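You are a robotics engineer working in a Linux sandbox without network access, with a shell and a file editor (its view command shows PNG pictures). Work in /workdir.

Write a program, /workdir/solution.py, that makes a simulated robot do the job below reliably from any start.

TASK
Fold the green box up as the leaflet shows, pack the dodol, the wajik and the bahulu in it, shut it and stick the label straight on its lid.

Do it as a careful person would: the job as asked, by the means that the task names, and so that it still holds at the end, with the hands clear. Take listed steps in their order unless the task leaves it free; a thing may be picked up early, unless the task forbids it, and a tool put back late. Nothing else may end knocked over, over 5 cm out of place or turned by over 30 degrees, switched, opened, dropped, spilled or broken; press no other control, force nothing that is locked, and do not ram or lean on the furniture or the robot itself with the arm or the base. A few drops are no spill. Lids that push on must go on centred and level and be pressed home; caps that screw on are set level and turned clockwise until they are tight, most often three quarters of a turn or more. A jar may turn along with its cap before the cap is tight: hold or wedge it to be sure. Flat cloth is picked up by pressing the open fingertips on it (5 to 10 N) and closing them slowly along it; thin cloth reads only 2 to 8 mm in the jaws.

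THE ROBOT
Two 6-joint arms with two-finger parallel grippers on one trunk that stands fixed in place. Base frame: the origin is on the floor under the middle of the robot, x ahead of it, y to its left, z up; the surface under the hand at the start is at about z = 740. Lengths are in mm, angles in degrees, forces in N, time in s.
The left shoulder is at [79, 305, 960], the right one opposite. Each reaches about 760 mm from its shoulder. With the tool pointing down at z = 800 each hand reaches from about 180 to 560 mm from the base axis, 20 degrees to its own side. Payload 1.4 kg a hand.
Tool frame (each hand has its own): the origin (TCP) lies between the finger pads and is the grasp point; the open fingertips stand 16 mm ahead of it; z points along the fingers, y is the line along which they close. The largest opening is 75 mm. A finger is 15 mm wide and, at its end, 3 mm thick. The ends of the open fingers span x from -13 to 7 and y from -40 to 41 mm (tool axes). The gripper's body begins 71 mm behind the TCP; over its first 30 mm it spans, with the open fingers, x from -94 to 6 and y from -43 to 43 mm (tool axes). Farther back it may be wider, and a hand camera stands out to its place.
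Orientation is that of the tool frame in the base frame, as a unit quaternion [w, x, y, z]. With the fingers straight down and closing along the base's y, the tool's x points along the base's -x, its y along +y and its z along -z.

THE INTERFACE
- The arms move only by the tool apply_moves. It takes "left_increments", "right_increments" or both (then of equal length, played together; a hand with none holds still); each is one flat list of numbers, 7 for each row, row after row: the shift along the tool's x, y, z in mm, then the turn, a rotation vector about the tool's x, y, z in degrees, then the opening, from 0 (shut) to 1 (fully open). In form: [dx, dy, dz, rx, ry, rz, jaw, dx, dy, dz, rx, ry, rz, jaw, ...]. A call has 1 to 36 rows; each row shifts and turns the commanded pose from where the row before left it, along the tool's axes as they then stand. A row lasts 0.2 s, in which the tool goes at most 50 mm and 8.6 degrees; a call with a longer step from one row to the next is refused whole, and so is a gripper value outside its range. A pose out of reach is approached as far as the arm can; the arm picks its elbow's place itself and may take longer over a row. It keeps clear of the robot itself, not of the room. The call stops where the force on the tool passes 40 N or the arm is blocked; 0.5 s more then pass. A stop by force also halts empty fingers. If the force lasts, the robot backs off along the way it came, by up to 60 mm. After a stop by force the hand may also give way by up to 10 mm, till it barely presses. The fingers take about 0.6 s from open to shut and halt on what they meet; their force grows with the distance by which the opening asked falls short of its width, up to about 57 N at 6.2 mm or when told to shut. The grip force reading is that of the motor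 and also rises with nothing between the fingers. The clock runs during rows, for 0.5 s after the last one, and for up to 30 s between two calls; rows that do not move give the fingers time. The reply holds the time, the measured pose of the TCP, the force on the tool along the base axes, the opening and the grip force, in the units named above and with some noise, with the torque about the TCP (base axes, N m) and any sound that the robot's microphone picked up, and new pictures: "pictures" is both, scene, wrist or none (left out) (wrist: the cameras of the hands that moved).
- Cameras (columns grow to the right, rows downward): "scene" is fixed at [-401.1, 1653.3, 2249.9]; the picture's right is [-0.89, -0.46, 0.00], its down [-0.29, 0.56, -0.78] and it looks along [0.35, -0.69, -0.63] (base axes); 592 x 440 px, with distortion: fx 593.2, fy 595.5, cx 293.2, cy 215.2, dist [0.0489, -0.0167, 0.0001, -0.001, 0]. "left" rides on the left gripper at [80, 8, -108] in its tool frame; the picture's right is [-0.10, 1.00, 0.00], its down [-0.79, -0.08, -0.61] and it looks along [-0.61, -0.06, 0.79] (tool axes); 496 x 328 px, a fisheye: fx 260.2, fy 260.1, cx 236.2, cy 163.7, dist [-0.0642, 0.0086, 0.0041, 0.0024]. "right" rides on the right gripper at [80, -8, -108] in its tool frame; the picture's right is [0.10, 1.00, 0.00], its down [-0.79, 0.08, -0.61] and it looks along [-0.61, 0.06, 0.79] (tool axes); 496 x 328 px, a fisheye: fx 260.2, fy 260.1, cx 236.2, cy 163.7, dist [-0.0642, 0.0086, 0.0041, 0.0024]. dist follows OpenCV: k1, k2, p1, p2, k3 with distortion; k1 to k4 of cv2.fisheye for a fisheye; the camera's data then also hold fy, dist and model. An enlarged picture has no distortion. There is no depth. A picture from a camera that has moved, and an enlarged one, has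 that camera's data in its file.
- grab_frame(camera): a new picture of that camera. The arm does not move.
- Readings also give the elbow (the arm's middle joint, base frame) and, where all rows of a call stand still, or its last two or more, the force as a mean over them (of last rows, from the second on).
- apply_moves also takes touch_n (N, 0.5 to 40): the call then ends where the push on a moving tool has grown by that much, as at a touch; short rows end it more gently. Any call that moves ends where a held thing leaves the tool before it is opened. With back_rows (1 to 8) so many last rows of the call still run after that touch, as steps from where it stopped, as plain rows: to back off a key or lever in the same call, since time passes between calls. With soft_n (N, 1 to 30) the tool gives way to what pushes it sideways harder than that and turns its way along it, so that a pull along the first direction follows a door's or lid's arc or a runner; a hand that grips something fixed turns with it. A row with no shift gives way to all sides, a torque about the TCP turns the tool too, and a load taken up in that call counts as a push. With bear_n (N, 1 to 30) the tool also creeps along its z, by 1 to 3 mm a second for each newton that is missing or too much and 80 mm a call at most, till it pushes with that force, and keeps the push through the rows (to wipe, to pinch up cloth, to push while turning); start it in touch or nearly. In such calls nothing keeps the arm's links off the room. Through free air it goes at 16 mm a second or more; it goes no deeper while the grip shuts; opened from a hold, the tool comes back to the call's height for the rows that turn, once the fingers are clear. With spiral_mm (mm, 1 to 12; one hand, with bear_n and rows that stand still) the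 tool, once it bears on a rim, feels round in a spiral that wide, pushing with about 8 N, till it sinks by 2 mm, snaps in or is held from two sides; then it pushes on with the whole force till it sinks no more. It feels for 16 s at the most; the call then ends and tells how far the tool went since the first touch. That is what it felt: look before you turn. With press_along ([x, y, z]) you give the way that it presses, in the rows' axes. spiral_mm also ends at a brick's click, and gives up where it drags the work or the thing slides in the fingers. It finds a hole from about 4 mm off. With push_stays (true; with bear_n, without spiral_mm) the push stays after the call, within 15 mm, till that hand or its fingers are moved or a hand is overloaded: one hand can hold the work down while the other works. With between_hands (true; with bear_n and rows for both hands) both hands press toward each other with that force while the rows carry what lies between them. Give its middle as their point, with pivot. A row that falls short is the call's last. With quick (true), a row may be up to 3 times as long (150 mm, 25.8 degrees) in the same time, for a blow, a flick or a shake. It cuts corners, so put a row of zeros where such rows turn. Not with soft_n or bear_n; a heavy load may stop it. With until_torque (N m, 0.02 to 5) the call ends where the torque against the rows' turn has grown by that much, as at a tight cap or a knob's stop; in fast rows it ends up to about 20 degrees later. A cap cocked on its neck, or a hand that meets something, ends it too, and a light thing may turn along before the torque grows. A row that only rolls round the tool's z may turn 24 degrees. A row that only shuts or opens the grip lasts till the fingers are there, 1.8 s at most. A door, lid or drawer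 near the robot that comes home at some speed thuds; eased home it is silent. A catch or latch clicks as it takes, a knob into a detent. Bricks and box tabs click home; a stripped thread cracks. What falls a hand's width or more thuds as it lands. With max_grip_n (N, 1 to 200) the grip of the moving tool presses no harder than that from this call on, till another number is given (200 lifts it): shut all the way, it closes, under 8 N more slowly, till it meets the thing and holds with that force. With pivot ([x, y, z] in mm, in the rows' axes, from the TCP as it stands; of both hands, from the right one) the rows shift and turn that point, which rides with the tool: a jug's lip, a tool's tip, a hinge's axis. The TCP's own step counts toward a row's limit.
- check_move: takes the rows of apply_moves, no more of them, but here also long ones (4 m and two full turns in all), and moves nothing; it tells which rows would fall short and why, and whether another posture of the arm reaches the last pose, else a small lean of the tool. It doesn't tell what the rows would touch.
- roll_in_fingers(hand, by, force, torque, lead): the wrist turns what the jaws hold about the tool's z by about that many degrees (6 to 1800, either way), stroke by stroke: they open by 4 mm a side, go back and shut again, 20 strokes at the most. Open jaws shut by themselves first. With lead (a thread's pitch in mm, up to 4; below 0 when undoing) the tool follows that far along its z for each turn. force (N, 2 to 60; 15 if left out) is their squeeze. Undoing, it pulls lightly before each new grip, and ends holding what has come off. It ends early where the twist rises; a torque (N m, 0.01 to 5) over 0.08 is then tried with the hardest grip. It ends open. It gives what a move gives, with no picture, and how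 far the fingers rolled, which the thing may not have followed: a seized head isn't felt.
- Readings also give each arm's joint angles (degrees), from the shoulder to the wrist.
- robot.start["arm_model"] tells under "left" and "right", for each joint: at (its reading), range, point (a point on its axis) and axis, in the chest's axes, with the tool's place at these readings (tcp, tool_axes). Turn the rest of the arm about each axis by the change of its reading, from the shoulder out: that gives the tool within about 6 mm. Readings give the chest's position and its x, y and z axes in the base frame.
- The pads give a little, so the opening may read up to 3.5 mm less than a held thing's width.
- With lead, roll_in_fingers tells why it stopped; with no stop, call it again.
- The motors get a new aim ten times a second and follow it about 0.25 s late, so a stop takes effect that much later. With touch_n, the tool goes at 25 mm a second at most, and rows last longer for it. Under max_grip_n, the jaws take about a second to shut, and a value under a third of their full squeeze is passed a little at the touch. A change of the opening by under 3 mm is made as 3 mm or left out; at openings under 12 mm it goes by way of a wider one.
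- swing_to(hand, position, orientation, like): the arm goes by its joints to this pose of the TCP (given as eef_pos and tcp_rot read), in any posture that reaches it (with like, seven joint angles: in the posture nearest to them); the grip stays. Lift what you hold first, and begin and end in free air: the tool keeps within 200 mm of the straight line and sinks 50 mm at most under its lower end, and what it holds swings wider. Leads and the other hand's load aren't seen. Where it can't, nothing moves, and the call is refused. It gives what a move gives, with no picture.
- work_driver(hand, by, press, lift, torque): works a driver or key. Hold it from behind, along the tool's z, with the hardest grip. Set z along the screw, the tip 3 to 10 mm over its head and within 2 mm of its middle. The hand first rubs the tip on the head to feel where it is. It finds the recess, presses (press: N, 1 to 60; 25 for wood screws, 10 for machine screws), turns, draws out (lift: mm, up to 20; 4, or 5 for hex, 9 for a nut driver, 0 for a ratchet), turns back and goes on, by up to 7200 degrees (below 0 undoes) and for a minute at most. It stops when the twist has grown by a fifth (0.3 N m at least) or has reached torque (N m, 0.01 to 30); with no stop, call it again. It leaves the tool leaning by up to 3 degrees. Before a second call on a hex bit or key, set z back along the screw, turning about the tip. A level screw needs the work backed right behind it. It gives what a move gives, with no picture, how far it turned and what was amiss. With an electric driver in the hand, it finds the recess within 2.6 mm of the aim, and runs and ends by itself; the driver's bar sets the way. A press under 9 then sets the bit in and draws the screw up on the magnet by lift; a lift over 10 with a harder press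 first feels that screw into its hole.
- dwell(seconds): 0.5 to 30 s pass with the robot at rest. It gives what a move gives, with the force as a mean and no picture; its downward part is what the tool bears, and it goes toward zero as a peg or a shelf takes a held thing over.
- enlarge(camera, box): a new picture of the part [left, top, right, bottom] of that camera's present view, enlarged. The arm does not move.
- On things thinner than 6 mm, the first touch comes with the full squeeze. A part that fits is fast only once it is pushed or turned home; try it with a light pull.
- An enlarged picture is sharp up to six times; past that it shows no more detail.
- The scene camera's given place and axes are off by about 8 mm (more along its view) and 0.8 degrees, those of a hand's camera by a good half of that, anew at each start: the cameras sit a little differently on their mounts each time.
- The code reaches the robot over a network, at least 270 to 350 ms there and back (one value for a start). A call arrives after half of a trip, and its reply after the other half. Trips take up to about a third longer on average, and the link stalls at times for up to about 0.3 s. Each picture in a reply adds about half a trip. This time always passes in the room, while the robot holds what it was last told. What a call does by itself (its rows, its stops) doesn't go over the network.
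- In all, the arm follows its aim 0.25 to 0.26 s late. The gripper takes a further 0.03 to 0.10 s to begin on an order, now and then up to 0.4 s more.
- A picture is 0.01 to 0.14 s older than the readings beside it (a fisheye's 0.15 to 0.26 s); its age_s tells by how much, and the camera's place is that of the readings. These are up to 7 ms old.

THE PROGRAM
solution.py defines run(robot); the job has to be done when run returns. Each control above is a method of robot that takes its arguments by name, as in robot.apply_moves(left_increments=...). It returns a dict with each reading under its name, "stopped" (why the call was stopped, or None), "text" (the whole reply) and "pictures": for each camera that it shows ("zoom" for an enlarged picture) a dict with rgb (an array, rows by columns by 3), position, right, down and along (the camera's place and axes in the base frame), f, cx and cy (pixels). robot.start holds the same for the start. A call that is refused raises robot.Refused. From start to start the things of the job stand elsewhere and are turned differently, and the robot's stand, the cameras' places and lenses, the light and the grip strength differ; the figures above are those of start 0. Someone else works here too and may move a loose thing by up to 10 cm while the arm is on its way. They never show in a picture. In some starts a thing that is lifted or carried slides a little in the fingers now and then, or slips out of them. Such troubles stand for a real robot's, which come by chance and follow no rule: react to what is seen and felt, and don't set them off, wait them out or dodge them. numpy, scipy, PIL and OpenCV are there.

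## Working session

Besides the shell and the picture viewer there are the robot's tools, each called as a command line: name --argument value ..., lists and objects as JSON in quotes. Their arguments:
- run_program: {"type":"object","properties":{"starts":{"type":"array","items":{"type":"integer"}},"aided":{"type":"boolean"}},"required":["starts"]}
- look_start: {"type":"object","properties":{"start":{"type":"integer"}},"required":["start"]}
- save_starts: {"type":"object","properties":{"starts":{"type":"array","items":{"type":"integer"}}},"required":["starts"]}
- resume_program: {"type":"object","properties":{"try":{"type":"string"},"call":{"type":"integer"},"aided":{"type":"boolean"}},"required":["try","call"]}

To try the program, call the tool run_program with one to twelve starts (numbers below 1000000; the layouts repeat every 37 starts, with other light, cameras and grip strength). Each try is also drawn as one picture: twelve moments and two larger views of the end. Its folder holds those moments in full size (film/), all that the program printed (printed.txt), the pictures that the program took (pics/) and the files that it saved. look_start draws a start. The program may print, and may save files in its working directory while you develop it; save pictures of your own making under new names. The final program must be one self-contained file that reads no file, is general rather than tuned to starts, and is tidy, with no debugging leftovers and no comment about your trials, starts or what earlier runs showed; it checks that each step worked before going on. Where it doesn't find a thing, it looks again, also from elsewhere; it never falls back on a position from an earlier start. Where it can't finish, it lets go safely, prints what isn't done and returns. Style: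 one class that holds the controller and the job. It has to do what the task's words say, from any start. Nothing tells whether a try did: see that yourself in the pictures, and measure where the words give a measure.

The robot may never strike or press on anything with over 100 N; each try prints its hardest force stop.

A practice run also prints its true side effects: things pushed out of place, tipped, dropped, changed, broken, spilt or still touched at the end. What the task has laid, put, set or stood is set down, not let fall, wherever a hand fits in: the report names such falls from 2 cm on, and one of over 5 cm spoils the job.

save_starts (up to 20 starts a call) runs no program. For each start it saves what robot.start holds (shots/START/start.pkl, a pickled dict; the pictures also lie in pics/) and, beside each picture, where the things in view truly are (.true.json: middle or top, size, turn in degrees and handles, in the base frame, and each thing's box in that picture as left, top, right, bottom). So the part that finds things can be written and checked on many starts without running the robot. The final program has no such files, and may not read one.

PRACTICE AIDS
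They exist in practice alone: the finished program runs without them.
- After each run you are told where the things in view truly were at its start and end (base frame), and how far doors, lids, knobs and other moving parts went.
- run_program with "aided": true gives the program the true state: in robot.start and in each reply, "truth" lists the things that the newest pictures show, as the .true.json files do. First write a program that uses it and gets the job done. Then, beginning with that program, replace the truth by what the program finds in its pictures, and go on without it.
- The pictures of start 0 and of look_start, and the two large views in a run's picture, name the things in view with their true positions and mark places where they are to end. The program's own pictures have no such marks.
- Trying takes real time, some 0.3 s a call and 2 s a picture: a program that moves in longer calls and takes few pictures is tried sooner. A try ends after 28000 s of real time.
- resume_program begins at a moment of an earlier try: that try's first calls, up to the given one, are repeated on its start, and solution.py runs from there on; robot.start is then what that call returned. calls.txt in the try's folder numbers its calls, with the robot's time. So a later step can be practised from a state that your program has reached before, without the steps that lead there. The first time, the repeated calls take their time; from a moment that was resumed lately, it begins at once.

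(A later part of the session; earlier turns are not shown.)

```bash
cd /workdir; cat an40.py | head -30; python3 an40.py '044_start*'; cat t50.py; cat why.py; cat ed.py; cat ex/dev.py | head -60
```

```text
import pickle,glob,re,sys,numpy as np
sys.path.insert(0,'/workdir')
def rel(T,k):
    b=T['green box']; t=T.get(k)
    if not t: return None
    a=np.radians(b['yaw']); d=np.array(t['centre'][:2])-b['centre'][:2]
    x,y=d@(np.cos(a),np.sin(a)),d@(-np.sin(a),np.cos(a)); w=(t['yaw']-b['yaw']+90)%180-90
    return f"{k[0]}({x:.0f},{y:.0f},{w:.0f}{',z%d'%(t['centre'][2]-752) if abs(t['centre'][2]-752)>1 else ''})" if abs(x)<100 and abs(y)<60 else None
for run in sorted(glob.glob('runs/'+sys.argv[1])):
    txt=open(run+'/out.txt').read(); out=[]
    for m in re.finditer(r'^steps (\d+) (\w+)',txt,re.M):
        k=int(m[1])
        if m[2] in('fold','label'): continue
        prev=re.findall(r'=== (\w+ \w+ ?\w*)',txt[:m.start()])[-1]
        f=glob.glob(f'{run}/ck{k}_call*.pkl')[0]; T=pickle.load(open(f,'rb'))[2]
        s=' '.join(filter(None,(rel(T,n) for n in('dodol','wajik','bahulu'))))
        if s and (not out or out[-1][1]!=s): out.append((prev.split()[0],s))
        if prev.startswith('bend'): break
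    print(run[5:],' | '.join(a+' '+b for a,b in out))
044_start39 put d(-39,-5,-2) | slide d(-39,-4,-2) | put d(-39,-4,-2) w(32,0,-1) | make d(-54,-3,-5) w(52,3,8) | make d(-55,-2,-6) w(53,4,8) | put d(-58,-3,-7) w(56,4,6) b(-1,-1,-1) | bend d(-58,-2,-7) w(56,5,6) b(-1,0,-2)
044_start40 put d(-35,-1,0)
044_start42 put d(-35,-5,-1) | put d(-35,-5,-1) w(32,-0,-1) | make d(-53,-4,-2) w(57,2,2) | make d(-57,-5,-1) w(57,3,3) | put d(-57,-5,-1) w(57,3,3) b(0,-2,0) | slide d(-58,-4,-2) w(57,3,2) b(-0,-1,-1) | bend d(-57,-4,-2) w(58,3,2) b(1,-1,-1)
044_start44 put d(-36,-1,0) | slide d(-37,-2,1) | put d(-37,-2,1) w(31,-5,-1) | make d(-52,1,-6) w(56,-2,8) | put d(-51,0,-6) w(62,-1,6) b(6,-7,-1) | bend d(-51,0,-6) w(62,-1,5) b(6,-7,-1)
044_start46 
044_start50 put d(-36,-6,-1) | put d(-36,-5,-1) w(29,-5,0) | make d(-54,-3,-4) w(55,-2,6) | put d(-58,-3,-5) w(56,-1,6) b(-1,1,-1) | bend d(-57,-3,-5) w(57,-1,6) b(-1,1,0)
044_start52 put d(-35,-5,-2) | put d(-36,-6,-2) w(32,-2,-1) | make d(-53,-4,-6) w(56,1,5) | make d(-55,-3,-5) w(55,2,5) | put d(-56,-4,-6) w(57,1,5) b(0,-4,0) | bend d(-57,-5,-6) w(57,1,5) b(0,-4,0)
044_start58 
044_start59 put d(-36,-2,-2) | put d(-36,-2,-2) w(35,-4,-1) | make d(-56,-1,0) w(55,-4,1) | make d(-57,-2,0) w(55,-5,1) | put d(-57,-2,0) w(55,-5,1) b(-11,4,0,z8) | bend d(-57,-3,1) w(56,-5,1) b(-10,3,0,z8)
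044_start60 put d(-37,1,-4) | put d(-37,1,-4) w(32,3,-1) | make d(-57,1,-5) w(53,4,6) | put d(-58,1,-6) w(54,4,6) b(-5,-8,0) | bend d(-58,2,-7) w(54,4,6) b(-5,-7,0)
044_start61 put d(-33,-2,0) | put d(-33,-2,0) w(30,-5,-1) | make d(-55,-0,-3) w(55,-6,-2) | make d(-58,-0,-3) w(54,-6,-2) | put d(-58,-0,-2) w(54,-6,-2) b(-12,0,-3) | slide d(-58,-0,-3) w(55,-6,-2) b(-11,-0,-3) | bend d(-58,-1,-2) w(55,-6,-2) b(-11,-1,-3)
044_start74 put d(-35,0,0) | put d(-35,0,0) w(35,2,-1) | make d(-55,3,-6) w(52,4,7) | put d(-57,3,-6) w(56,4,6) b(0,-2,2) | slide d(-56,3,-6) w(56,4,5) b(0,-2,1)
exec(open('/workdir/why.py').read())
p=ck('044_start40',66)
p=p[0] if isinstance(p,tuple) else p
P(p.box_places[-1], p.things.keys(), {k:(v[0][:3,3].round(),v[1],v[2]) for k,v in p.obstacles.items()}, p.packed.keys())
name='wajik'; slot=planar(34,2,0,3)[None]
step=p.put_step(name,slot,np.zeros(1)); grips=np.unique(step.grips[step.gaps['left']>=min(step.gaps['left'].max(),1)])
takes=p.takes(name,grips); step=p.put_step(name,slot,np.zeros(1),takes); put=p.arrange(step,p.box)
take=next(job for job in takes if job.hand==put.hand and job.step.grips[job.index]==put.step.grips[put.index])
a=p.arms['left']; g0=p.box@take.step.goals[take.index,-1]; a.goal=g0; a.q=p.motor_angles('left',g0)[0]; a.load=40; a.jaw=46
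g1=p.box@put.step.goals[put.index,0]
P(a.q.round(), p.motor_angles('left',g1), g0[:3,3], g1[:3,3]); P('right',p.arms['right'].goal[:3,3])
P(p.route('left',g1,46) is None)
q=np.linspace(a.q,p.motor_angles('left',g1)[0],12); body=p.body('left',q,46)
P(p.room(body).round(), p.apart(body,p.stance('right')).round(), p.gap(body[:,1],p.box_slabs()).round(), p.chain(a,q)[0][:,:3,3].round())
exec(open('/workdir/ckl.py').read())
import builtins
P=builtins.print
def why(p, steps):
    P('box',p.box_places[-1],'edge %.0f'%p.table_edge,{k:round(v) for k,v in p.angles.items() if abs(v)>4}, p.failures)
    for r,s in steps:
        blk={}
        for h in HANDS:
            v=s.gaps[h].argmax()
            g={n:min(p.gap(p.hand_balls(h,s.goals[v,k],s.jaws[v,k]),{n:sl[n]},s.touch) for k,sl in enumerate(s.slabs) if n in sl) for n in set().union(*s.slabs)}
            blk[h[0]]={n:round(float(x)) for n,x in g.items() if x<3}
        P(' ',r,s.title,'ok',[(s.gaps[h]>0).sum().item() for h in HANDS],blk,'here',[len(p.variants(s,h,p.box,0,12)) for h in HANDS],
          'holders',[(p.holders(s).gaps[h]>0).sum().item() for h in HANDS] if s.held else '', 'arr',bool(p.arrange(s,p.box)))
    grips=[(s.title,[len(p.variants(s,h,p.box,0,30)) for h in HANDS]) for s in p.handles()]; P('  grips',grips)
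    places,far,before=p.slide_map(); ok=np.isfinite(far); P('  map',len(places),ok.sum())
def firstno(run):
    k=0
    for l in open(f'/workdir/runs/{run}/out.txt'):
        if l.startswith('steps'): k=int(l.split()[1])
        if 'no step can' in l: yield k,
def grab(p,f):
    got=[]; p.advance=lambda steps,move=False: got.extend(steps); f(); del p.advance; return got
def edit(f,*pairs):
    f='/workdir/'+(f if '/' in f else 'src/'+f); s=open(f).read()
    for a,b in pairs:
        if isinstance(a,tuple):
            i=s.index(a[0]); j=s.index(a[1],i) if a[1] else len(s); s=s[:i]+b+s[j:]
        else:
            assert a in s,(f,a); s=s.replace(a,b)
    open(f,'w').write(s)

import os, pickle, re, time, traceback
np.set_printoptions(precision=1, suppress=True, linewidth=220)
START = int(re.findall(r'start(\d+)', os.getcwd() + 'start0')[0])
OUT = open('out.txt', 'w', buffering=1)
def short(k): return ''.join(w[0] for w in k.split()) if ' ' in k else k
def say(*a): __import__('builtins').print(*a, file=OUT)
class Spy:
    def __init__(s, robot):
        s.r, s.start, s.n, s.truth, s.Refused = robot, robot.start, 0, {}, robot.Refused
        s.note(robot.start)
    def note(s, r):
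        s.fresh = {t['name']: t for t in r.get('truth', [])}; s.truth.update(s.fresh); vars(s).setdefault('lately', set()).update(s.fresh)
        for k, v in r.items():
            if ('sound' in k or 'heard' in k or 'micro' in k): say('   SOUND', k, v)
            if 'out of reach' in k: say('   STOPPED', k, v)
        for l in r.get('text', '').split('\n'):
            if re.search('click|thud|sound|hear|microph|crack', l): say('   TEXT', l[:200]); s.clicks = vars(s).get('clicks', 0) + ('click' in l)
        if r.get('stopped'): say('   STOPPED', r['stopped'])
        return r
    def __getattr__(s, k):
        f = getattr(s.r, k)
        def g(**kw): s.n += 1; return s.note(f(**kw))
        return g
class Dev(Packer):
    def __init__(s, robot):
        s.views = []; super().__init__(Spy(robot))
    def now(s, n): return s.robot.truth.get('green box ' + {'front': 'front wall', 'back': 'back wall', 'tuck': 'tuck flap'}.get(n, n.replace('inner', 'inner wall').replace('outer', 'outer wall').replace('top', 'wall top').replace('wing', 'lid wing')), {}).get('now', 0.0)
    def cheat(s):
        for n in list(s.panels)[1:]: s.angles[n] = s.now(n)
    def state(s, tag, *hs):
        o = f"[{s.robot.n}] {tag} t={s.reply['t']}"
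        B = s.box
        for h in hs:
            M = s.where(h); o += f" | {h[0]} tip{carry(inv(B), M[:3, 3])} err{(M[:3, 3] - s.arms[h].goal[:3, 3]) @ B[:3, :3]} F{s.reply[h + '_wrist_force'] @ B[:3, :3]} w{s.width(h)} g{s.reply.get(h + '_gripper_force', 0):.0f}"
        tr = s.robot.fresh.values()
        say(o, *[f"B{t['centre'][0]:.0f},{t['centre'][1]:.0f},{t['centre'][2]:.0f},{t['yaw']:.0f},{t['tilt']}" for t in tr if t['name'] == 'green box'],
            *[''.join(w[0] for w in t['name'].split()[2:]) + '=%.1f' % t['now'] for t in sorted(tr, key=lambda t: t['name']) if 'now' in t and abs(t['now']) > .5])
    def look(s, h, view=None, guesses=({},)):
        view = view or s.shoot(h); t = time.time(); n = len(s.box_places)
        a0, u0, b0 = dict(s.angles), dict(s.unsure), s.box_places[-1:]; f = super().look(h, view, guesses)
        s.views.append(dict(h=h, n=s.robot.n, reply={k: v for k, v in s.reply.items() if k not in ('pictures', 'text')}, camera=view.camera, q=view.q, truth=dict(s.robot.truth), angles=a0, unsure=u0, guesses=guesses, learnt={k: s.arms[k].learnt for k in HANDS}, box=b0, balls=view.balls, fit=f and dict(eye=f.eye, normal=f.normal, pull=f.pull), place=len(s.box_places) - 1))
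        say(f"  look {h} [{s.robot.n}]", 'NONE' if f is None else f"hits {f.hits} {f.share:.2f} misfit {s.looks[-1].misfit:.0f} place {s.box_places[-1]} {'NEW' * (len(s.box_places) > n)} " + ' '.join(f'{short(k)}={v:.0f}({s.now(k):.0f})~{f.doubt[k]:.1f}' for k, v in f.angles.items() if abs(v - s.now(k)) > 3 or k in guesses[0]), f'{time.time() - t:.1f}s')
        return f
    def dump(s):
        pickle.dump(dict(views=s.views, start={k: v for k, v in s.robot.start.items()}, learnt={h: s.arms[h].learnt for h in HANDS}), open('log.pkl', 'wb'))
def run(robot):
    p = Dev(robot)
    try: experiment(p)
    except Exception: say(traceback.format_exc())
    p.dump()
def _begin(s, job):
    g = job.step.goals[job.index, 0]
    say(f"=== {job.step.title} by {job.hand} t={s.reply['t']} cost {job.cost:.0f} along {g[:3, 2] * 10} box {s.box_places[-1]}", 'to %s' % np.r_[job.way[-1, :2, 3], heading(job.way[-1])] if hasattr(job, 'way') else ''); Packer.begin(s, job)
def _play(s, job, phase, scale=1.0, **o):
    Packer.play(s, job, phase, scale, **o); s.state(f'{phase} x{scale:.2f}', job.hand, *([job.holder.hand] if job.holder else []))
Dev.begin, Dev.play = _begin, _play
def _recover(s, e): say('SNAG', e); Packer.recover(s, e)
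Dev.recover = _recover
def print(*a): pass
```

```bash
cd /workdir; grep -n "" runs/044_start58/out.txt | awk '/=== roll/{c++} c>=1' | grep -v "look " | cut -c1-235 | sed -n 1,70p
```

```text
180:=== roll right by right t=883.8 cost -63 along [-1.9  6.9 -6.9] box [385.8 -76.3 -52.5] 
182:[298] over t=909.3 | r tip[87.8 31.6 67.5] err[ 2.5  1.8 -1.4] F[0.6 0.  2.7] w62.2 g0 | l tip[-156.4  -18.4    2.7] err[-4.4 -2.4 -0.3] F[-0.8 -1.2 20.3] w0.0 g42 B380,-73,742,-52,0 lfe=81.7 liw=18.2 lwt=0.6 rbe=89.7 rfe=89.7 riw=
183:[300] down t=913.6 | r tip[84.5 30.3 30.6] err[5.  0.5 0.7] F[-2.   0.7  2.9] w41.5 g1 | l tip[-156.   -17.6    3. ] err[-4.  -1.6  0. ] F[-0.4  0.  21.1] w0.0 g42 B380,-73,742,-52,0 lbe=77.5 lfe=81.7 liw=18.2 lwt=0.6 rbe=89.9 rfe=
184:[302] squeeze t=916.8 | r tip[95.1 31.8 28.6] err[-0.2  6.6  7. ] F[ 1.1 -2.6  6.5] w10.0 g55 | l tip[-155.9  -18.     2.8] err[-3.9 -2.  -0.2] F[ 0.5  0.3 20. ] w0.0 g42 B380,-73,741,-52,0 lbe=77.5 lfe=81.7 liw=18.2 lwt=0.6 rbe=90
185:[304] f-3 t=920.7 | r tip[96.  32.9 23.9] err[0.7 7.6 7.3] F[-0.6 -2.8  9.2] w8.2 g56 | l tip[-155.9  -17.6    2.7] err[-3.9 -1.6 -0.3] F[ 0.6  0.1 20.8] w0.0 g42 B381,-73,741,-52,0 lbe=77.5 lfe=81.7 liw=18.2 lwt=0.6 rbe=89.9 rfe=8
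186:[305] f-6 t=922.6 | r tip[94.5 32.8 22.2] err[-0.8  7.5  5.6] F[ 1.7 -0.6  5.5] w13.6 g15 | l tip[-155.9  -17.6    2.7] err[-3.9 -1.6 -0.3] F[-0.8 -1.1 19.6] w0.0 g42 B381,-73,741,-52,0 lbe=77.5 lfe=81.7 liw=18.2 lwt=0.6 rbe=89.9 r
187:[306] f-27 t=925.2 | r tip[91.  31.3 17.4] err[-4.3  6.   0.8] F[ 0.1 -4.8 26.2] w16.8 g28 | l tip[-155.8  -17.4    2.6] err[-3.8 -1.4 -0.4] F[ 0.4 -1.2 20.5] w0.0 g42 B381,-73,741,-52,0 lbe=77.5 lfe=81.7 liw=18.2 lwt=0.6 rbe=89.5 
188:[307] wait10 t=936.1 | r tip[93.7 30.9 16.6] err[-1.6  5.7 -0.1] F[ 0.1 -3.  24.8] w12.8 g2 B381,-73,741,-52,0 lbe=77.5 lfe=81.7 liw=18.2 lwt=1.1 rbe=89.6 rfe=89.6 riw=116.2 row=90.1 rwt=59.6
189:[308] f-37 t=937.8 | r tip[93.6 29.3 13.1] err[-1.7  4.1 -3.6] F[-1.6 -6.9 32.8] w12.6 g1 | l tip[-155.6  -17.4    2.6] err[-3.6 -1.4 -0.4] F[-0.3 -0.5 21.2] w0.0 g41 B381,-73,741,-52,0 lbe=77.5 lfe=81.7 liw=18.2 lwt=1.1 rbe=89.6 r
190:[309] f-27 t=940.2 | r tip[92.1 30.1 15.1] err[-3.2  4.9 -1.5] F[-3.3 -4.5 29.5] w15.5 g0 | l tip[-155.6  -17.5    2.6] err[-3.6 -1.5 -0.4] F[-0.9 -0.4 18.7] w0.0 g42 B381,-73,741,-52,0 lbe=77.5 lfe=81.7 liw=18.2 lwt=1.1 rbe=89.5 r
191:[310] wait6 t=947.0 | r tip[93.9 31.1 16.3] err[-1.4  5.8 -0.4] F[-2.5 -2.4 27. ] w15.5 g0 B381,-73,742,-52,0 lbe=77.5 lfe=81.7 liw=18.2 lwt=1.1 rbe=89.4 rfe=89.4 riw=106.0 row=89.6 rwt=70.3
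192:[311] f-37 t=948.1 | r tip[91.4 28.5 12. ] err[-3.9  3.2 -4.6] F[-2.  -4.5 32.1] w15.5 g0 | l tip[-155.5  -17.5    2.6] err[-3.5 -1.5 -0.4] F[-0.7 -0.5 18.3] w0.0 g42 B381,-73,742,-52,0 lbe=77.5 lfe=81.7 liw=18.2 lwt=1.1 rbe=89.4 r
193:[312] f-27 t=949.8 | r tip[93.5 32.4 16.9] err[-1.8  7.1  0.2] F[-1.5 -4.  27.3] w15.5 g0 | l tip[-155.5  -17.5    2.6] err[-3.5 -1.5 -0.4] F[-0.9  0.  20.9] w0.0 g42 B381,-73,741,-52,0 lbe=77.5 lfe=81.6 liw=18.2 lwt=1.1 rbe=89.4 r
194:[313] wait6 t=956.7 | r tip[93.5 32.4 16.9] err[-1.8  7.1  0.2] F[-1.5 -3.6 26.6] w15.6 g0 B381,-73,741,-52,0 lbe=77.5 lfe=81.6 liw=18.2 lwt=1.0 rbe=89.4 rfe=89.4 riw=105.6 row=89.6 rwt=70.5
195:[314] f-13 t=960.4 | r tip[96.8 33.1 18.7] err[1.5 7.9 2.1] F[ 0.7  1.6 12.6] w10.5 g8 | l tip[-155.7  -17.6    2.7] err[-3.7 -1.6 -0.3] F[-0.8 -0.5 19. ] w0.0 g43 B381,-73,742,-52,0 lbe=77.5 lfe=81.6 liw=18.2 lwt=1.0 rbe=90.8 rfe=
196:[315] f-27 t=962.1 | r tip[95.1 32.6 17.4] err[-0.2  7.3  0.8] F[-0.3 -1.9 24.2] w10.4 g7 | l tip[-155.6  -17.6    2.7] err[-3.6 -1.6 -0.3] F[ 0.2  0.2 18.7] w0.0 g42 B381,-73,741,-52,0 lbe=77.5 lfe=81.6 liw=18.2 lwt=1.0 rbe=90.5 r
197:[316] wait6 t=969.0 | r tip[95.4 32.6 17.1] err[0.1 7.4 0.5] F[-1.4 -2.5 25.4] w10.2 g7 B381,-73,741,-52,0 lbe=77.5 lfe=81.6 liw=18.2 lwt=1.0 rbe=90.4 rfe=90.4 riw=109.5 row=90.1 rwt=69.1
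198:[317] f-37 t=970.1 | r tip[93.6 29.  12. ] err[-1.7  3.8 -4.7] F[ 0.4 -2.7 30.9] w10.2 g6 | l tip[-155.5  -17.5    2.7] err[-3.5 -1.5 -0.3] F[ 0.2 -0.  19.1] w0.0 g42 B381,-73,741,-52,0 lbe=77.5 lfe=81.6 liw=18.2 lwt=1.0 rbe=90.3 r
199:[318] f-27 t=971.8 | r tip[95.3 32.6 17.1] err[0.  7.3 0.5] F[-0.5 -3.1 26.3] w10.2 g7 | l tip[-155.5  -17.5    2.7] err[-3.5 -1.5 -0.3] F[-0.6 -1.  18.7] w0.0 g42 B381,-73,741,-52,0 lbe=77.5 lfe=81.6 liw=18.2 lwt=1.0 rbe=90.2 rfe=
200:[319] wait5 t=977.6 | r tip[95.3 32.7 17.3] err[-0.   7.4  0.6] F[ 0.  -3.8 25.7] w10.0 g5 B381,-73,741,-52,0 lbe=77.5 lfe=81.6 liw=18.2 lwt=1.0 rbe=90.0 rfe=90.0 riw=109.7 row=90.1 rwt=69.1
201:[320] f-37 t=978.7 | r tip[93.7 29.4 12.1] err[-1.6  4.1 -4.6] F[ 1.5 -2.9 31.3] w10.0 g6 | l tip[-155.5  -17.5    2.7] err[-3.5 -1.5 -0.3] F[ 0.3 -0.7 18.4] w0.0 g42 B381,-73,741,-52,0 lbe=77.5 lfe=81.6 liw=18.2 lwt=1.0 rbe=90.0 r
202:[321] f-27 t=980.4 | r tip[94.9 33.  16.8] err[-0.4  7.7  0.2] F[-0.1 -4.6 26.2] w10.0 g5 | l tip[-155.5  -17.5    2.7] err[-3.5 -1.5 -0.3] F[-0.9 -0.2 19.5] w0.0 g42 B381,-73,741,-52,0 lbe=77.5 lfe=81.6 liw=18.2 lwt=1.0 rbe=90.0 r
203:[322] wait3 t=984.3 | r tip[95.2 33.  16.7] err[-0.1  7.8  0. ] F[-1.  -1.8 23.2] w9.4 g1 B381,-73,741,-52,0 lbe=77.5 lfe=81.6 liw=18.2 lwt=1.0 rbe=89.5 rfe=89.5 riw=107.0 row=90.0 rwt=73.1
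204:[323] f-6 t=986.3 | r tip[95.9 33.3 17.7] err[0.6 8.  1. ] F[-0.7  1.8  8.2] w14.3 g0 | l tip[-155.6  -17.6    2.7] err[-3.6 -1.6 -0.3] F[-2.  -0.3 21.6] w0.0 g42 B381,-73,742,-52,0 lbe=77.5 lfe=81.6 liw=18.2 lwt=1.0 rbe=89.4 rfe=8
205:[324] f-27 t=987.9 | r tip[94.4 31.7 15.8] err[-0.9  6.4 -0.9] F[-1.8 -1.  22.6] w14.3 g0 | l tip[-155.6  -17.6    2.7] err[-3.6 -1.6 -0.3] F[-0.   1.8 18.1] w0.0 g42 B381,-73,741,-52,0 lbe=77.5 lfe=81.6 liw=18.2 lwt=1.0 rbe=89.4 r
206:   SOUND heard click, click
207:   TEXT heard: click, click
208:[325] wait3 t=991.8 | r tip[94.2 31.3 15.3] err[-1.1  6.1 -1.4] F[-1.2 -0.7 22.8] w14.3 g0 B381,-73,741,-52,0 lbe=77.5 lfe=81.6 liw=18.2 lwt=1.0 rbe=89.4 rfe=89.4 riw=98.5 row=89.6 rwt=81.1
209:TABS roll right clicks 2 t 991.8
210:[326] leave t=995.1 | r tip[93.6 23.2 95.3] err[-1.7 -2.  -1.4] F[-0.7 -0.1 -0.8] w30.1 g0 | l tip[-155.7  -17.6    2.8] err[-3.7 -1.6 -0.2] F[-0.1  0.3 20.8] w0.0 g42 B381,-73,742,-52,0 lbe=77.5 lfe=81.6 liw=18.2 lwt=1.0 rbe=89.5 
212:steps 23 fold
213:=== slide by front by left t=997.6 cost -33 along [  0.   0. -10.] box [387.5 -78.8 -52. ] to [407.2 -58.3 -60. ]
215:[334] pinch t=1011.3 | l tip[-74.3 -55.2  31.5] err[-0.6 -1.7 -3.7] F[-0.3 -1.5  6.3] w2.0 g58 B379,-76,741,-52,0 bw=87.8 fw=89.4 lbe=77.5 lfe=81.6 liw=18.2 llw=-1.0 lwt=1.0 l=8.6 rfe=89.5
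216:[336] leave t=1015.7 | l tip[-72.4 -56.2  84.1] err[-0.4 -2.1 -1.9] F[-1.1  0.4 -0.1] w34.2 g0 B396,-60,741,-59,0 bw=88.2 fw=90.3 lbe=77.5 lfe=81.6 liw=18.2 llw=-1.0 lwt=1.0 l=8.8 tf=4.0
218:steps 24 fold
219:=== fold left inner from 84 to 95 by left t=1015.7 cost -29 along [ 1.   0.  -9.9] box [402.7 -62.3 -60.2] 
221:[341] pinch t=1032.5 | l tip[-175.6   -1.6   34.1] err[-4.9 -0.6 -5.9] F[1.1 0.3 0.1] w2.9 g6 B392,-57,742,-59,0 bw=88.6 fw=90.3 lbe=77.1 lfe=81.3 liw=66.5 llw=-1.0 low=5.9 lwt=11.9 l=9.6 tf=4.0
222:[342] over t=1033.8 | l tip[-173.5   -3.3   28.7] err[-4.2 -1.8 -6. ] F[-2.  -0.6  1.5] w2.9 g6 B392,-56,742,-59,0 bw=88.6 fw=90.3 lbe=77.1 lfe=81.3 liw=81.5 llw=-1.0 low=1.8 lwt=11.9 l=9.6 tf=4.0
223:[343] back t=1035.4 | l tip[-190.5   -5.2   26. ] err[-9.3 -3.6 -6.5] F[ 2.2  0.  -1.1] w2.0 g58 B382,-50,742,-59,0 bw=88.6 fw=90.3 lbe=77.1 lfe=81.3 liw=69.7 llw=-1.0 lwt=6.6 l=9.6 tf=4.0
224:[344] leave t=1037.9 | l tip[-195.    -2.3   86.7] err[ 1.5 -1.   1.3] F[-1.4 -0.1 -0.9] w34.0 g0 B391,-61,741,-59,0 bw=88.6 fw=90.3 lbe=77.1 lfe=81.3 liw=40.0 llw=-1.0 lwt=1.3 l=9.6 tf=4.0
226:steps 25 fold
227:=== slide by front by left t=1037.9 cost -33 along [  0.   0. -10.] box [398.2 -64.5 -59.3] to [438.4 -64.8 -51.3]
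229:[349] pinch t=1050.7 | l tip[-73.3 -55.5  34.1] err[-1.7 -0.7 -1.5] F[1.6 0.8 6.9] w2.2 g58 B390,-62,742,-59,0 bw=88.6 fw=90.3 lbe=77.1 lfe=81.3 liw=39.9 llw=-1.0 lwt=1.3 l=9.6 rfe=89.5
230:[351] leave t=1055.3 | l tip[-71.5 -53.1  85.8] err[ 0.5  1.  -2.3] F[1.6 0.  0.1] w34.2 g0 B432,-66,741,-51,0 bw=88.6 fw=90.3 lbe=77.1 lfe=81.3 liw=39.9 llw=-1.0 lwt=1.3 l=9.6 tf=4.0
232:steps 26 fold
233:=== raise left by left t=1055.3 cost -39 along [-0.   6.4 -7.7] box [439.3 -68.3 -51.7] 
235:[359] pinch t=1074.7 | l tip[-173.1   23.6   24.7] err[ -4.9  -2.1 -11.9] F[ 1.7 -0.3 -0.3] w2.0 g58 | r tip[ 92.1 -13.8  39.7] err[-2.9  0.2 -2.3] F[-0.2 -0.5  9.8] w8.7 g58 B429,-62,742,-51,0 lbe=77.1 lfe=81.2 liw=76.7 low=4.6 lw
236:[360] over t=1078.2 | l tip[-101.4   21.7   86.6] err[-3.6 -1.8 -6.8] F[-4.7  2.1  3.1] w2.0 g58 | r tip[ 92.  -14.   39.5] err[-3.  -0.  -2.5] F[-0.4 -1.2  9.8] w8.7 g58 B429,-62,742,-50,0 lbe=89.8 liw=12.8 llw=-1.0 low=90.2 lwt=-
237:[365] leave t=1088.9 | l tip[-144.2   22.6  132.1] err[-0.  -0.7 -2.4] F[ 0.1  0.  -1.4] w34.0 g0 | r tip[ 92.3 -13.9  39.5] err[-2.7  0.1 -2.5] F[-1.  -2.7 11.5] w8.7 g58 B429,-62,741,-50,0 fw=89.3 liw=36.2 llw=-1.0 lwt=1.1 rbe=89
239:steps 27 fold
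240:=== roll left by left t=1091.9 cost -42 along [ 2.6  7.9 -5.6] box [434.8 -64.3 -50.7] 
242:[376] over t=1115.7 | l tip[-83.5  41.2  60.7] err[-1.6  0.7 -2.5] F[-1.  -0.2  2. ] w62.1 g0 | r tip[ 93.7 -15.   38.8] err[-1.3 -1.  -3.2] F[-0.1  1.6  9.2] w8.7 g58 B427,-60,741,-50,0 lbe=89.8 liw=83.1 llw=-1.0 low=90.3 lwt=11.2
243:[378] down t=1119.9 | l tip[-92.2  41.6  27.1] err[-15.3   1.2  -2.5] F[ 0.1 -0.2  3.3] w41.5 g1 | r tip[ 95.1 -15.4  38.7] err[ 0.1 -1.4 -3.3] F[-1.3 -1.5  9.1] w8.7 g58 B427,-61,741,-50,0 lbe=90.0 lfe=90.0 liw=140.0 low=90.4 lwt=
244:[380] squeeze t=1123.2 | l tip[-97.4  39.   26. ] err[-4.6  2.6 -4. ] F[-0.8  1.3  0.1] w8.3 g52 | r tip[ 94.9 -15.1  38.9] err[-0.1 -1.1 -3.1] F[ 0.8 -2.6 11.1] w8.7 g58 B428,-62,742,-50,0 lbe=89.9 lfe=89.9 liw=122.9 low=90.5 lwt=
245:[382] f-6 t=1125.7 | l tip[-94.8  38.7  25.9] err[-2.1  2.3  0.9] F[-0.3  1.   9.3] w14.5 g1 | r tip[ 94.5 -14.8  39. ] err[-0.5 -0.8 -3. ] F[ 0.2 -0.3  7.8] w8.7 g58 B428,-62,741,-50,0 lbe=89.8 lfe=89.8 liw=119.6 low=90.3 lwt=53.2
246:[383] f-27 t=1127.3 | l tip[-98.1  39.8  23.2] err[-5.4  3.4 -1.8] F[ 2.5 -4.  27.4] w14.5 g0 | r tip[ 94.6 -14.9  38.9] err[-0.4 -0.9 -3.1] F[ 0.6 -0.   7.5] w8.7 g58 B428,-62,741,-50,0 lbe=89.5 lfe=89.5 liw=111.9 low=89.8 lwt=61.
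247:[384] wait10 t=1138.2 | l tip[-98.2  40.4  22.8] err[-5.5  4.  -2.2] F[ 1.1 -4.4 28.7] w14.5 g0 B428,-62,741,-50,0 lbe=89.4 lfe=89.5 liw=102.5 low=89.5 lwt=71.5 rbe=89.8 rfe=89.8 riw=101.8 row=90.2 rwt=78.5
248:   STOPPED stopped in row 1 (left hand): the arm was blocked; the commanded pose is now the measured one
249:[386] f-27 t=1141.4 | l tip[-97.4  41.   24.5] err[-4.7  4.6 -0.5] F[ 1.3 -2.9 27.5] w14.3 g0 | r tip[ 94.9 -14.4  39. ] err[-0.1 -1.8 -1.2] F[0.2 0.1 4.9] w8.7 g58 B429,-61,741,-50,0 lbe=89.4 lfe=89.5 liw=102.7 low=89.5 lwt=71.7 r
250:[387] wait6 t=1148.3 | l tip[-97.4  41.   24.4] err[-4.7  4.6 -0.6] F[ 0.5 -2.4 28.1] w14.5 g1 B429,-61,741,-50,0 lbe=89.4 lfe=89.5 liw=102.2 low=89.5 lwt=71.7 rbe=89.6 rfe=89.6 riw=101.8 row=90.1 rwt=78.5
251:[388] f-37 t=1149.3 | l tip[-99.2  40.4  20.8] err[-6.5  4.  -4.1] F[-2.2 -3.9 34. ] w14.6 g2 | r tip[ 94.9 -14.6  39. ] err[-0.1 -1.9 -1.2] F[0.7 2.  3.7] w8.7 g58 B429,-61,741,-50,0 lbe=89.4 lfe=89.5 liw=102.1 low=89.5 lwt=71.8 r
252:[389] f-27 t=1151.5 | l tip[-93.5  41.1  33.8] err[-0.8  4.7  8.8] F[-0.3 -0.4 -2.7] w14.6 g1 | r tip[ 94.7 -11.2  41. ] err[-0.3  1.4  0.8] F[ 1.1 -0.7  0.6] w8.7 g58 B430,-59,743,-50,1 lbe=89.5 lfe=89.5 liw=112.0 low=89.9 lwt=61.
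253:[390] wait6 t=1158.3 | l tip[-93.   40.4  34. ] err[-0.3  4.   9. ] F[-1.1 -0.  -1.2] w14.6 g2 B429,-60,743,-50,1 lbe=89.5 lfe=89.5 liw=112.0 low=89.9 lwt=61.0 rbe=89.9 rfe=89.8 riw=101.9 row=90.3 rwt=78.4
254:[391] f-13 t=1162.4 | l tip[-87.8  28.4  61.2] err[ 5.  -7.9 36.2] F[-3.3  1.4 -3.2] w9.4 g4 | r tip[100.1 -13.8  40.9] err[ 5.2 -1.2  0.7] F[ 3.1 -1.9  2.5] w8.7 g58 B432,-66,744,-50,1 lbe=90.0 lfe=90.0 liw=120.8 low=90.4 lwt=55.6
255:[392] f-27 t=1164.1 | l tip[-85.5  30.4  57.8] err[ 7.3 -6.  32.8] F[ 0.6 -0.5  2.7] w9.4 g3 | r tip[102.4 -15.1  40.5] err[ 7.5 -2.4  0.3] F[ 0.3  0.1 -0.1] w8.7 g58 B433,-69,742,-51,0 lbe=90.0 lfe=90.0 liw=120.8 low=90.4 lwt=55.8
256:[393] wait6 t=1171.0 | l tip[-85.8  30.7  57.4] err[ 7.  -5.6 32.4] F[-0.6 -0.8  2.8] w9.2 g3 B433,-68,742,-51,0 lbe=90.0 lfe=90.0 liw=120.5 low=90.4 lwt=56.3 rbe=89.9 rfe=89.9 riw=102.4 row=90.4 rwt=77.9
257:[394] f-37 t=1172.1 | l tip[-86.4  35.   48.7] err[ 6.3 -1.4 23.8] F[ 0.4 -2.3  5.1] w9.5 g4 | r tip[101.6 -14.7  40.5] err[ 6.7 -2.1  0.3] F[0.1 0.6 0.2] w8.7 g58 B433,-67,742,-51,0 lbe=90.0 lfe=90.0 liw=119.3 low=90.4 lwt=59.4 rb
258:[395] f-27 t=1173.8 | l tip[-86.6  34.7  47.2] err[ 6.1 -1.7 22.2] F[-0.9  0.1 -0.9] w9.2 g3 | r tip[101.3 -14.6  40.5] err[ 6.4 -1.9  0.3] F[ 2.1 -0.4  0.9] w8.7 g58 B433,-67,742,-51,0 lbe=90.0 lfe=90.0 liw=119.1 low=90.4 lwt=59.6
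259:[396] wait5 t=1179.6 | l tip[-86.7  34.4  46.9] err[ 6.1 -2.  21.9] F[-1.6 -0.  -0.2] w9.2 g3 B433,-67,742,-51,0 lbe=90.0 lfe=90.0 liw=119.1 low=90.4 lwt=59.6 rbe=89.8 rfe=89.8 riw=102.6 row=90.3 rwt=77.7
260:[397] f-37 t=1180.7 | l tip[-86.9  36.   45.7] err[ 5.8 -0.4 20.8] F[-0.1 -1.2  5.5] w9.5 g4 | r tip[101.1 -14.4  40.5] err[ 6.2 -1.8  0.3] F[ 1.7 -1.   1.3] w8.7 g58 B433,-67,742,-51,0 lbe=90.0 lfe=90.0 liw=119.2 low=90.4 lwt=59.9
```

```bash
cd /workdir; sed -n 251,255p src/40_fold.py; grep -n "def inspect" -A48 src/20_vision.py; grep -n "def shoot" -A14 src/20_vision.py; head -5 runs/044_start58/calls.txt | cut -c1-300; cat ckl.py
```

```text
        behind = np.minimum(balls[..., 2] / np.tan(np.radians(rest - 3)), 168 * cos(rest - 3) + 58 * max(cos(rest - 3 + self.angles["tuck"]), 0))
        clear = shift(np.outer((FLOOR_Y + behind + (radii + 14) / sin(rest) - balls[..., 1]).max(1), Y)) @ first
        above = to(shift(0, 45 * cos(rest), 45) @ clear, jaw=0, force=0 * Z)
        step = self.step(
            "push back", self.push, tilts[k] / 8 + abs(spot) / 30, ("back", "lid"), True, above=[above],
381:    def inspect(self, h, after, disturbed=(), mishaps=()):
382-        """Finds out how the creases stand that a step should have brought to these angles."""
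383-        after = {name: angle for name, angle in after.items() if name in self.unsure}
384-        before = {name: self.angles[name] for name in after}
385-        guesses = [{name: before[name] + (after[name] - before[name]) * t for name in after} for t in (1, 0, 0.55, 1.25)]
386-        guesses[2:] = mishaps or guesses[2:]
387-        self.angles.update(after)
388-        self.unsure.update({name: max(self.unsure[name], 2.5) for name in self.unsure if abs(self.angles[name]) > 8})
389-        names = [name for name in after if "top" not in name]
390-        doubts = {**dict.fromkeys(disturbed, 7.0), **dict.fromkeys(after, 3.0), **dict.fromkeys(names, 12.0)}
391-        self.unsure.update({name: doubt for name, doubt in doubts.items() if name in self.unsure})
392-        middle = np.mean([carry(self.folded()[name], [*self.panels[name].outline.mean(0), 0]) for name in ["floor", *names]], 0)
393-        for attempt in range(9):
394-            hand = h if attempt % 3 < 2 else OTHER[h]
395-            if attempt or self.insight(hand, self.arms[hand].goal, names) < 0.7:
396-                goals, far = self.vantages(hand, carry(self.box, middle), (190, 290) if attempt < 2 else (250, 380))
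397-                near = np.argsort(far + (far < 35 * bool(attempt)) * 500)[:30]
398-                if not len(near):
399-                    continue
400-                best = max(near, key=lambda k: self.insight(hand, goals[k], names) - far[k] / 400 + self.random.uniform(0, 0.1))
401-                with suppress(Snag):
402-                    self.reach(hand, goals[best], OPEN)
403-            fit = self.look(hand, guesses=guesses if after else ({},))
404-            if fit and fit.stray < 25 + 10 * attempt and all(
405-                    fit.doubt[name] < 4 + 5 * ("inner" in name) and fit.seen[name].sum() >= 0.4 * len(fit.seen[name]) for name in names):
406-                return True
407-            self.unsure.update(dict.fromkeys(names, 12.0))
408-        return False
409-
410-    def calibrate(self, h, count):
411-        """Looks at the flat blank from postures that differ widely. Returns the views."""
412-        a, n, views = self.arms[h], 3000, []
413-        tips = np.c_[self.random.uniform(220, 470, n), self.box[1, 3] + self.random.uniform(-240, 240, n),
414-                     TABLE + self.random.uniform(95, 190, n)]
415-        goals = pose(spin(np.c_[self.random.uniform(-42, 42, (n, 2)), np.zeros(n)], 1.0)
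416-                     @ spin(Z, self.random.uniform(-180, 180, n)) @ spin(Y, 180.0), tips)
417-        q, spare = self.motor_angles(h, goals)
418-        goals, q = goals[spare > 8], q[spare > 8]
419-        local = carry(inv(goals @ a.mount) @ self.box, self.edges.points[::6])
420-        pixels = project(self.robot.start["pictures"][h], local)
421-        good = (((pixels > 10) & (pixels < (485, 230))).all(-1) & (local[..., 2] > 0)).mean(-1) > 0.55
422-        body = self.body(h, q[good], OPEN)
423-        good[good] = np.minimum(self.room(body), self.apart(body, self.stance(OTHER[h]))) > 25
424-        goals, q = goals[good], q[good] * (2, 2, 1.5, 1, 1, 0.5)
425-        chosen = [norm(q - q.mean(0)).argmax()]
426-        while len(chosen) < min(count, len(q)):
427-            chosen.append(norm(q[:, None] - q[chosen]).min(1).argmax())
428-        while chosen:
429-            nearest = min(chosen, key=lambda k: norm(q[k] - a.q * (2, 2, 1.5, 1, 1, 0.5)))
87:    def shoot(self, h):
88-        """A new view of a hand's camera. The things that it shows are noted."""
89-        self.reply = {**self.reply, **self.robot.grab_frame(camera=h)}
90-        view = self.prepare(h, self.reply["pictures"][h])
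91-        view.found = {} if self.arms[h].white is None else self.notice(view)
92-        return view
93-
94-    def prepare(self, h, camera):
95-        """A picture with what the fitting needs: where the arms are in it, and the part that they leave free."""
96-        rgb = cv2.GaussianBlur(camera["rgb"].astype(np.float32), (0, 0), 0.6)
97-        view = SimpleNamespace(hand=h, camera=camera, rgb=rgb, green=rgb[..., 1] - rgb[..., 0], light=rgb.mean(2),
98-                               q=self.joints(h), free=np.ones(rgb.shape[:2], np.uint8))
99-        view.balls = carry(inv(self.eye(view)), np.vstack([self.true_balls(k, self.joints(k), self.width(k)) for k in HANDS]))
100-        for centre, radius, pixel in zip(view.balls, np.tile(self.radii, 2), project(camera, view.balls)):
101-            if norm(centre) > 40 and centre[2] > 0:
1 3.6 s apply_moves
2 5.9 s apply_moves
3 6.2 s grab_frame
4 9.0 s apply_moves
5 9.4 s grab_frame
import sys,glob
_a=sys.argv; sys.argv=_a[:1]
exec(open('/workdir/dry.py').read().split("if __name__")[0]); sys.argv=_a
def ck(run,k):
    global p
    state,start,truth,n=pickle.load(open(glob.glob(f'/workdir/runs/{run}/ck{k}_call*.pkl')[0],'rb'))
    p=Dry.__new__(Dry); p.__dict__.update(state); p.robot=SimpleNamespace(start=start,check_move=lambda **k:{},Refused=KeyError); p.log=[]; p.clock=0; p.ok=False; p.n=0; p.skip=None; p.truth=truth
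    vars(p).setdefault("margins", {}); vars(p).setdefault("slack", 0)
    return p
```

```bash
cd /workdir; cat > e60.py <<'EOF'
from ed import edit
edit('01_const.py',
 ("FLAP_TIME, WALL_TIME, TUCK_TIME, WING_PEAK, LID_BOW, LID_PRESS, WEDGE_LEVER = 14, 18, 24, 153, 30, 22.0, 45.0",
  "FLAP_TIME, WALL_TIME, TUCK_TIME, WING_PEAK, LID_PRESS, WEDGE_LEVER = 14, 18, 24, 153, 22.0, 45.0"),
 ("ROOM = 53.0", "ROOM = 50.0"),
 ("\n\nclass Snag", "# The time (s) after which the job is given up.\nPATIENCE = 2300\n\n\nclass Snag"))
edit('10_arm.py',
 ("np.minimum(np.divide(jaws, OPEN), 1)", "np.clip(np.divide(jaws, OPEN), 0, 1)"),
 ("""        fault = self.reply["stopped"] or short
""", """        fault = self.reply["stopped"] or short
        if not fault and any(norm((path[-1] - self.read_pose(h))[:3, 3]) > 45 + 7 * norm(self.reply[h + "_wrist_force"])
                             for h, path in paths.items()):
            fault, paths = "it gave up its push", {h: [self.read_pose(h)] for h in paths}
"""),
 ("""            self.reply = self.robot.apply_moves(**rows, **options)
""", """            try:
                self.reply = self.robot.apply_moves(**rows, **options)
            except self.robot.Refused as refusal:
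                self.reply = dict(self.reply, stopped=f"refused: {refusal}", heard=None)
"""))
edit('25_things.py',
 (("                off = abs(sides - SWEET", "        return found"), """                off = abs(sides - SWEET[:2]).max() / (4.2 + 0.012 * far)
                if off < 1 + 2 * self.in_tray(place) and far < 700 and self.table_edge < place[0, 3] < self.table_edge + 620:
                    options.append((off, far, place))
            if not options:
                continue
            off, far, place = min(options, key=lambda option: option[0])
            if name in self.packed and self.in_tray(place):
                kept = self.box @ self.packed[name] @ shift(0, 0, -2 * HALF_CARD)
                place = kept if off > 1 or norm((kept - place)[:2, 3]) < 10 else place
            found[name], (old_far, old) = place, self.things.get(name, (999, np.eye(4)))
            news = far < max(old_far, 330) or norm(old[:3, 3] - place[:3, 3]) > 0.04 * far
            if self.in_tray(place) or (news and name not in self.packed):
                self.note(name, place, far)
"""),
 ('''"""Notes the sweets that a view shows whole. Returns their poses."""''',
  '''"""Notes the sweets that a view shows whole, or in part if they are in the box. Returns their poses."""'''))
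edit('40_fold.py',
 ("        if rest < angle - 22:", "        if 0 < rest < angle - 22:"),
 ("np.radians(min(rest - angle, 55))", "np.radians(np.clip(rest - angle, -45, 55))"),
 (('''        """A hand takes the tuck and draws lid''', "        back, lid = self.angles"), '''        """A hand takes the tuck and draws lid and back wall up by it, like one taut strut."""\n'''),
 (("        def at(a, pull, bow=0):", "    def bend_by_pinch"), '''        def at(a, pull):
            angles = {"back": a, "lid": lid + (a - back) / 11 * (pull > 1)}
            angles["tuck"] = np.interp(a, (back, back + 45, peak), (slope, slope + 14, last)) - a - angles["lid"]
            force = (0, pull * min(a / 60, 1), self.moment("back", a) / 200 * (pull > 1) + 0.2)
            return to(self.folded(angles)["tuck"] @ grip, jaw=0, angles=angles, force=self.folded(angles)["lid"][:3, :3] @ force)

        rest = self.set_by(back, peak)
        leave = [at(a, 1) for a in np.linspace(peak, rest + 8, 4)[1:]]
        step = self.step("lift the lid", self.bend_by_pinch, costs, ("tuck",), True, above=ways[:1], pinch=ways[1:],
                         over=[at(a, 2.5) for a in np.linspace(back, peak, 10)[1:]],
                         leave=leave + self.letting_go("tuck", grip, leave[-1]["angles"]))
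        step.holds, step.after, step.disturbs = dict(over=0), {"back": rest - 12}, ["lid", "tuck", *self.ears("back")]
        return step

'''),
 ('''            if "out of reach" in str(snag):''', '''            if re.search("out of reach|no free way", str(snag)):'''))
edit('50_pack.py',
 ("(SWEET[0], SWEET[0] + 7), grips)", "(SWEET[0], SWEET[0] + 4.5), grips)"),
 ('max(rests["lid"] - 5, 0)', 'rests["lid"] + 4'))
edit('60_work.py',
 (("    def persist", "    def work"), '''    def persist(self, lack, one_try, tries):
        """Repeats a stage until it finds that it is done. After any mishap it lets go and looks at the box again."""
        for _ in range(tries):
            try:
                if one_try():
                    return
            except Exception as mishap:
                with suppress(Exception):
                    self.recover(mishap)
                    self.inspect("left", {})
            if self.reply["t"] > PATIENCE:
                break
        raise Snag(lack)

'''))
edit('ex/x2.py', ("class Over(Exception): pass", "class Over(BaseException): pass\nPATIENCE = 9999"))
edit('ex/dev.py', ("            if 'out of reach' in k: say('   STOPPED', k, v)\n", "            if 'out of reach' in k: say('   STOPPED', k, v)\n            if not re.search('^(t|text|truth|pictures|stopped|heard|chest.*|arm_model)$|^(left|right)_|out of reach|fall short', k) and k not in vars(s).setdefault('keys', set()): s.keys.add(k); say('   KEY', k, str(v)[:200])\n"))
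EOF
PYTHONPATH=. python3 e60.py && ./mk.sh x2; git -C /workdir status 2>/dev/null | head -1; diff <(sed -n '/def lift_step/,/def bend_by_pinch/p' src_042/40_fold.py) <(sed -n '/def lift_step/,/def bend_by_pinch/p' src/40_fold.py); python3 t50.py; ./sq.sh 044_start40 170 | tail -32
```

```text
10,12c10,11
<             frame = self.folded(angles)["lid"][:3, :3]
<             force = frame @ (0, pull * min(a / 60, 1), self.moment("back", a) / 200 * (pull > 1) + 0.2)
<             return to(self.folded(angles)["tuck"] @ grip, jaw=0, angles=angles, force=force)
---
>             force = (0, pull * min(a / 60, 1), self.moment("back", a) / 200 * (pull > 1) + 0.2)
>             return to(self.folded(angles)["tuck"] @ grip, jaw=0, angles=angles, force=self.folded(angles)["lid"][:3, :3] @ force)
[417. 165. -24.] dict_keys(['label', 'feeder', 'bahulu', 'wajik']) {'leaflet': (array([745.,   0., 740.]), array([   0, -600,    0]), array([200., 263., 300.])), 'label': (array([ 422., -334.,  815.]), array([-30., -40.,   0.]), array([30., 40.,  1.])), 'feeder': (array([ 453., -359.,  740.]), array([-61., -62.,   0.]), array([61., 62., 79.])), 'bahulu': (array([396., 353., 740.]), array([-23., -42.,   0.]), array([23., 42., 18.])), 'wajik': (array([641., 353., 740.]), array([-23., -42.,   0.]), array([23., 42., 18.]))} dict_keys(['dodol'])
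[-5. 61. 54. 36. 96.  7.] (array([ 32.,  39.,  81.,  66., 121.,  99.]), np.float64(18.48410010756777)) [646. 354. 801.] [436. 125. 841.]
right [ 260. -420.  930.]
True
[39. 40. 43. 62. 88. 99. 99. 99. 99. 99. 99. 99.] [593. 577. 561. 545. 529. 513. 480. 450. 423. 399. 378. 361.] [ 99.  60.  18. -22. -15. -19. -21. -29. -13. -12.  10.  32.] [[642. 366. 796.]
 [627. 333. 798.]
 [611. 301. 800.]
 [593. 273. 802.]
 [575. 246. 806.]
 [555. 223. 809.]
 [535. 202. 813.]
 [515. 183. 818.]
 [495. 168. 823.]
 [475. 155. 828.]
 [456. 144. 834.]
 [437. 136. 841.]]
1381 push right front ear l [481 51 102] c427 | rfe=75(75)
1418 fold right inner from 56 to 112 l [482 52 102] ~| ri=49(51)
1442 raise right l [482 44 103] c452 | front=76(80) ro=48(50) ri=50(42)
1480 slide by front l [482 45 104] to [416 -6 144] c466 | front=84(84) rfe=77(80)
1502 push lid l [418 -3 144] c476 NONE | back=74(84) lid=17(1) rfe=77(80) ri=45(42)
1547 slide by front l [436 9 137] to [433 -28 153] c488 | front=84(84) back=75(84) lid=17(1) ri=45(42)
1563 roll right l [421 -18 151] c498 !STOPPED stopped in row 1 (left hand): the force on the tool passed its ~!SOUND heard click, click | front=88(84) lid=7(1) tuck=11(15
1647 slide by front l [411 -13 151] to [413 -15 119] c527 | front=91(90) lid=7(-0) tuck=11(14) lbe=84(76)
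1673 fold left inner from 84 to 95 r [414 -15 119] c535 | lid=4(0) tuck=11(14) li=45(41)
1695 slide by front l [399 -13 120] to [418 -72 128] c543 | front=98(90) back=85(89) lid=3(0) tuck=11(14) li=45(41)
1716 raise left r [417 -70 127] c556 | back=85(89) lid=4(0) lbe=73(90) lo=46(90) li=39(32)
1755 slide by right outer l [417 -69 128] to [417 104 40] c569 | lid=4(-0) lbe=73(90) lo=46(90) li=39(32)
1776 roll left r [417 101 40] !SNAG the left hand has no free way | lid=3(-0) tuck=10(14) lfe=72(84) lo=45(45) li=35(32)
1795 roll left r [417 102 40] !SNAG the left hand has no free way | lo=45(45) li=37(32)
1805 roll left r [420 100 40] !SNAG the left hand has no free way | lo=45(45) li=38(32)
1813 roll left r [419 99 40] !SNAG the left hand has no free way | lo=45(45) li=37(32) lw=5(1)
1822 slide by front l [419 99 40] to [419 120 48] c608 | front=90(90) li=37(32)
1844 roll left r [417 116 47] c619 !STOPPED stopped in row 1 (right hand): the arm was blocked; the comman !STOPPED stopped in row 1 (right hand): the arm was blocked; th
1954 slide by front l [418 113 47] to [416 173 -24] c654 | front=90(91)
2001 put the dodol l [418 165 -24] c679
2055 put the wajik l [416 164 -24] !SNAG the left hand has no free way
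2063 put the wajik l [418 165 -24]
2063 put the wajik l [418 165 -24] NONE c707
2128 put the wajik l [417 166 -24] !SNAG the left hand has no free way
2137 put the wajik l [420 164 -24]
2137 put the wajik l [420 164 -24] c741
2185 put the wajik l [417 165 -24] !SNAG the left hand has no free way
2193 put the wajik l [418 163 -24]
2193 put the wajik l [418 163 -24] c774
2247 put the wajik l [417 164 -24] !SNAG the left hand has no free way
2254 put the wajik l [418 164 -24]
2254 put the wajik l [418 164 -24] NONE c806
```

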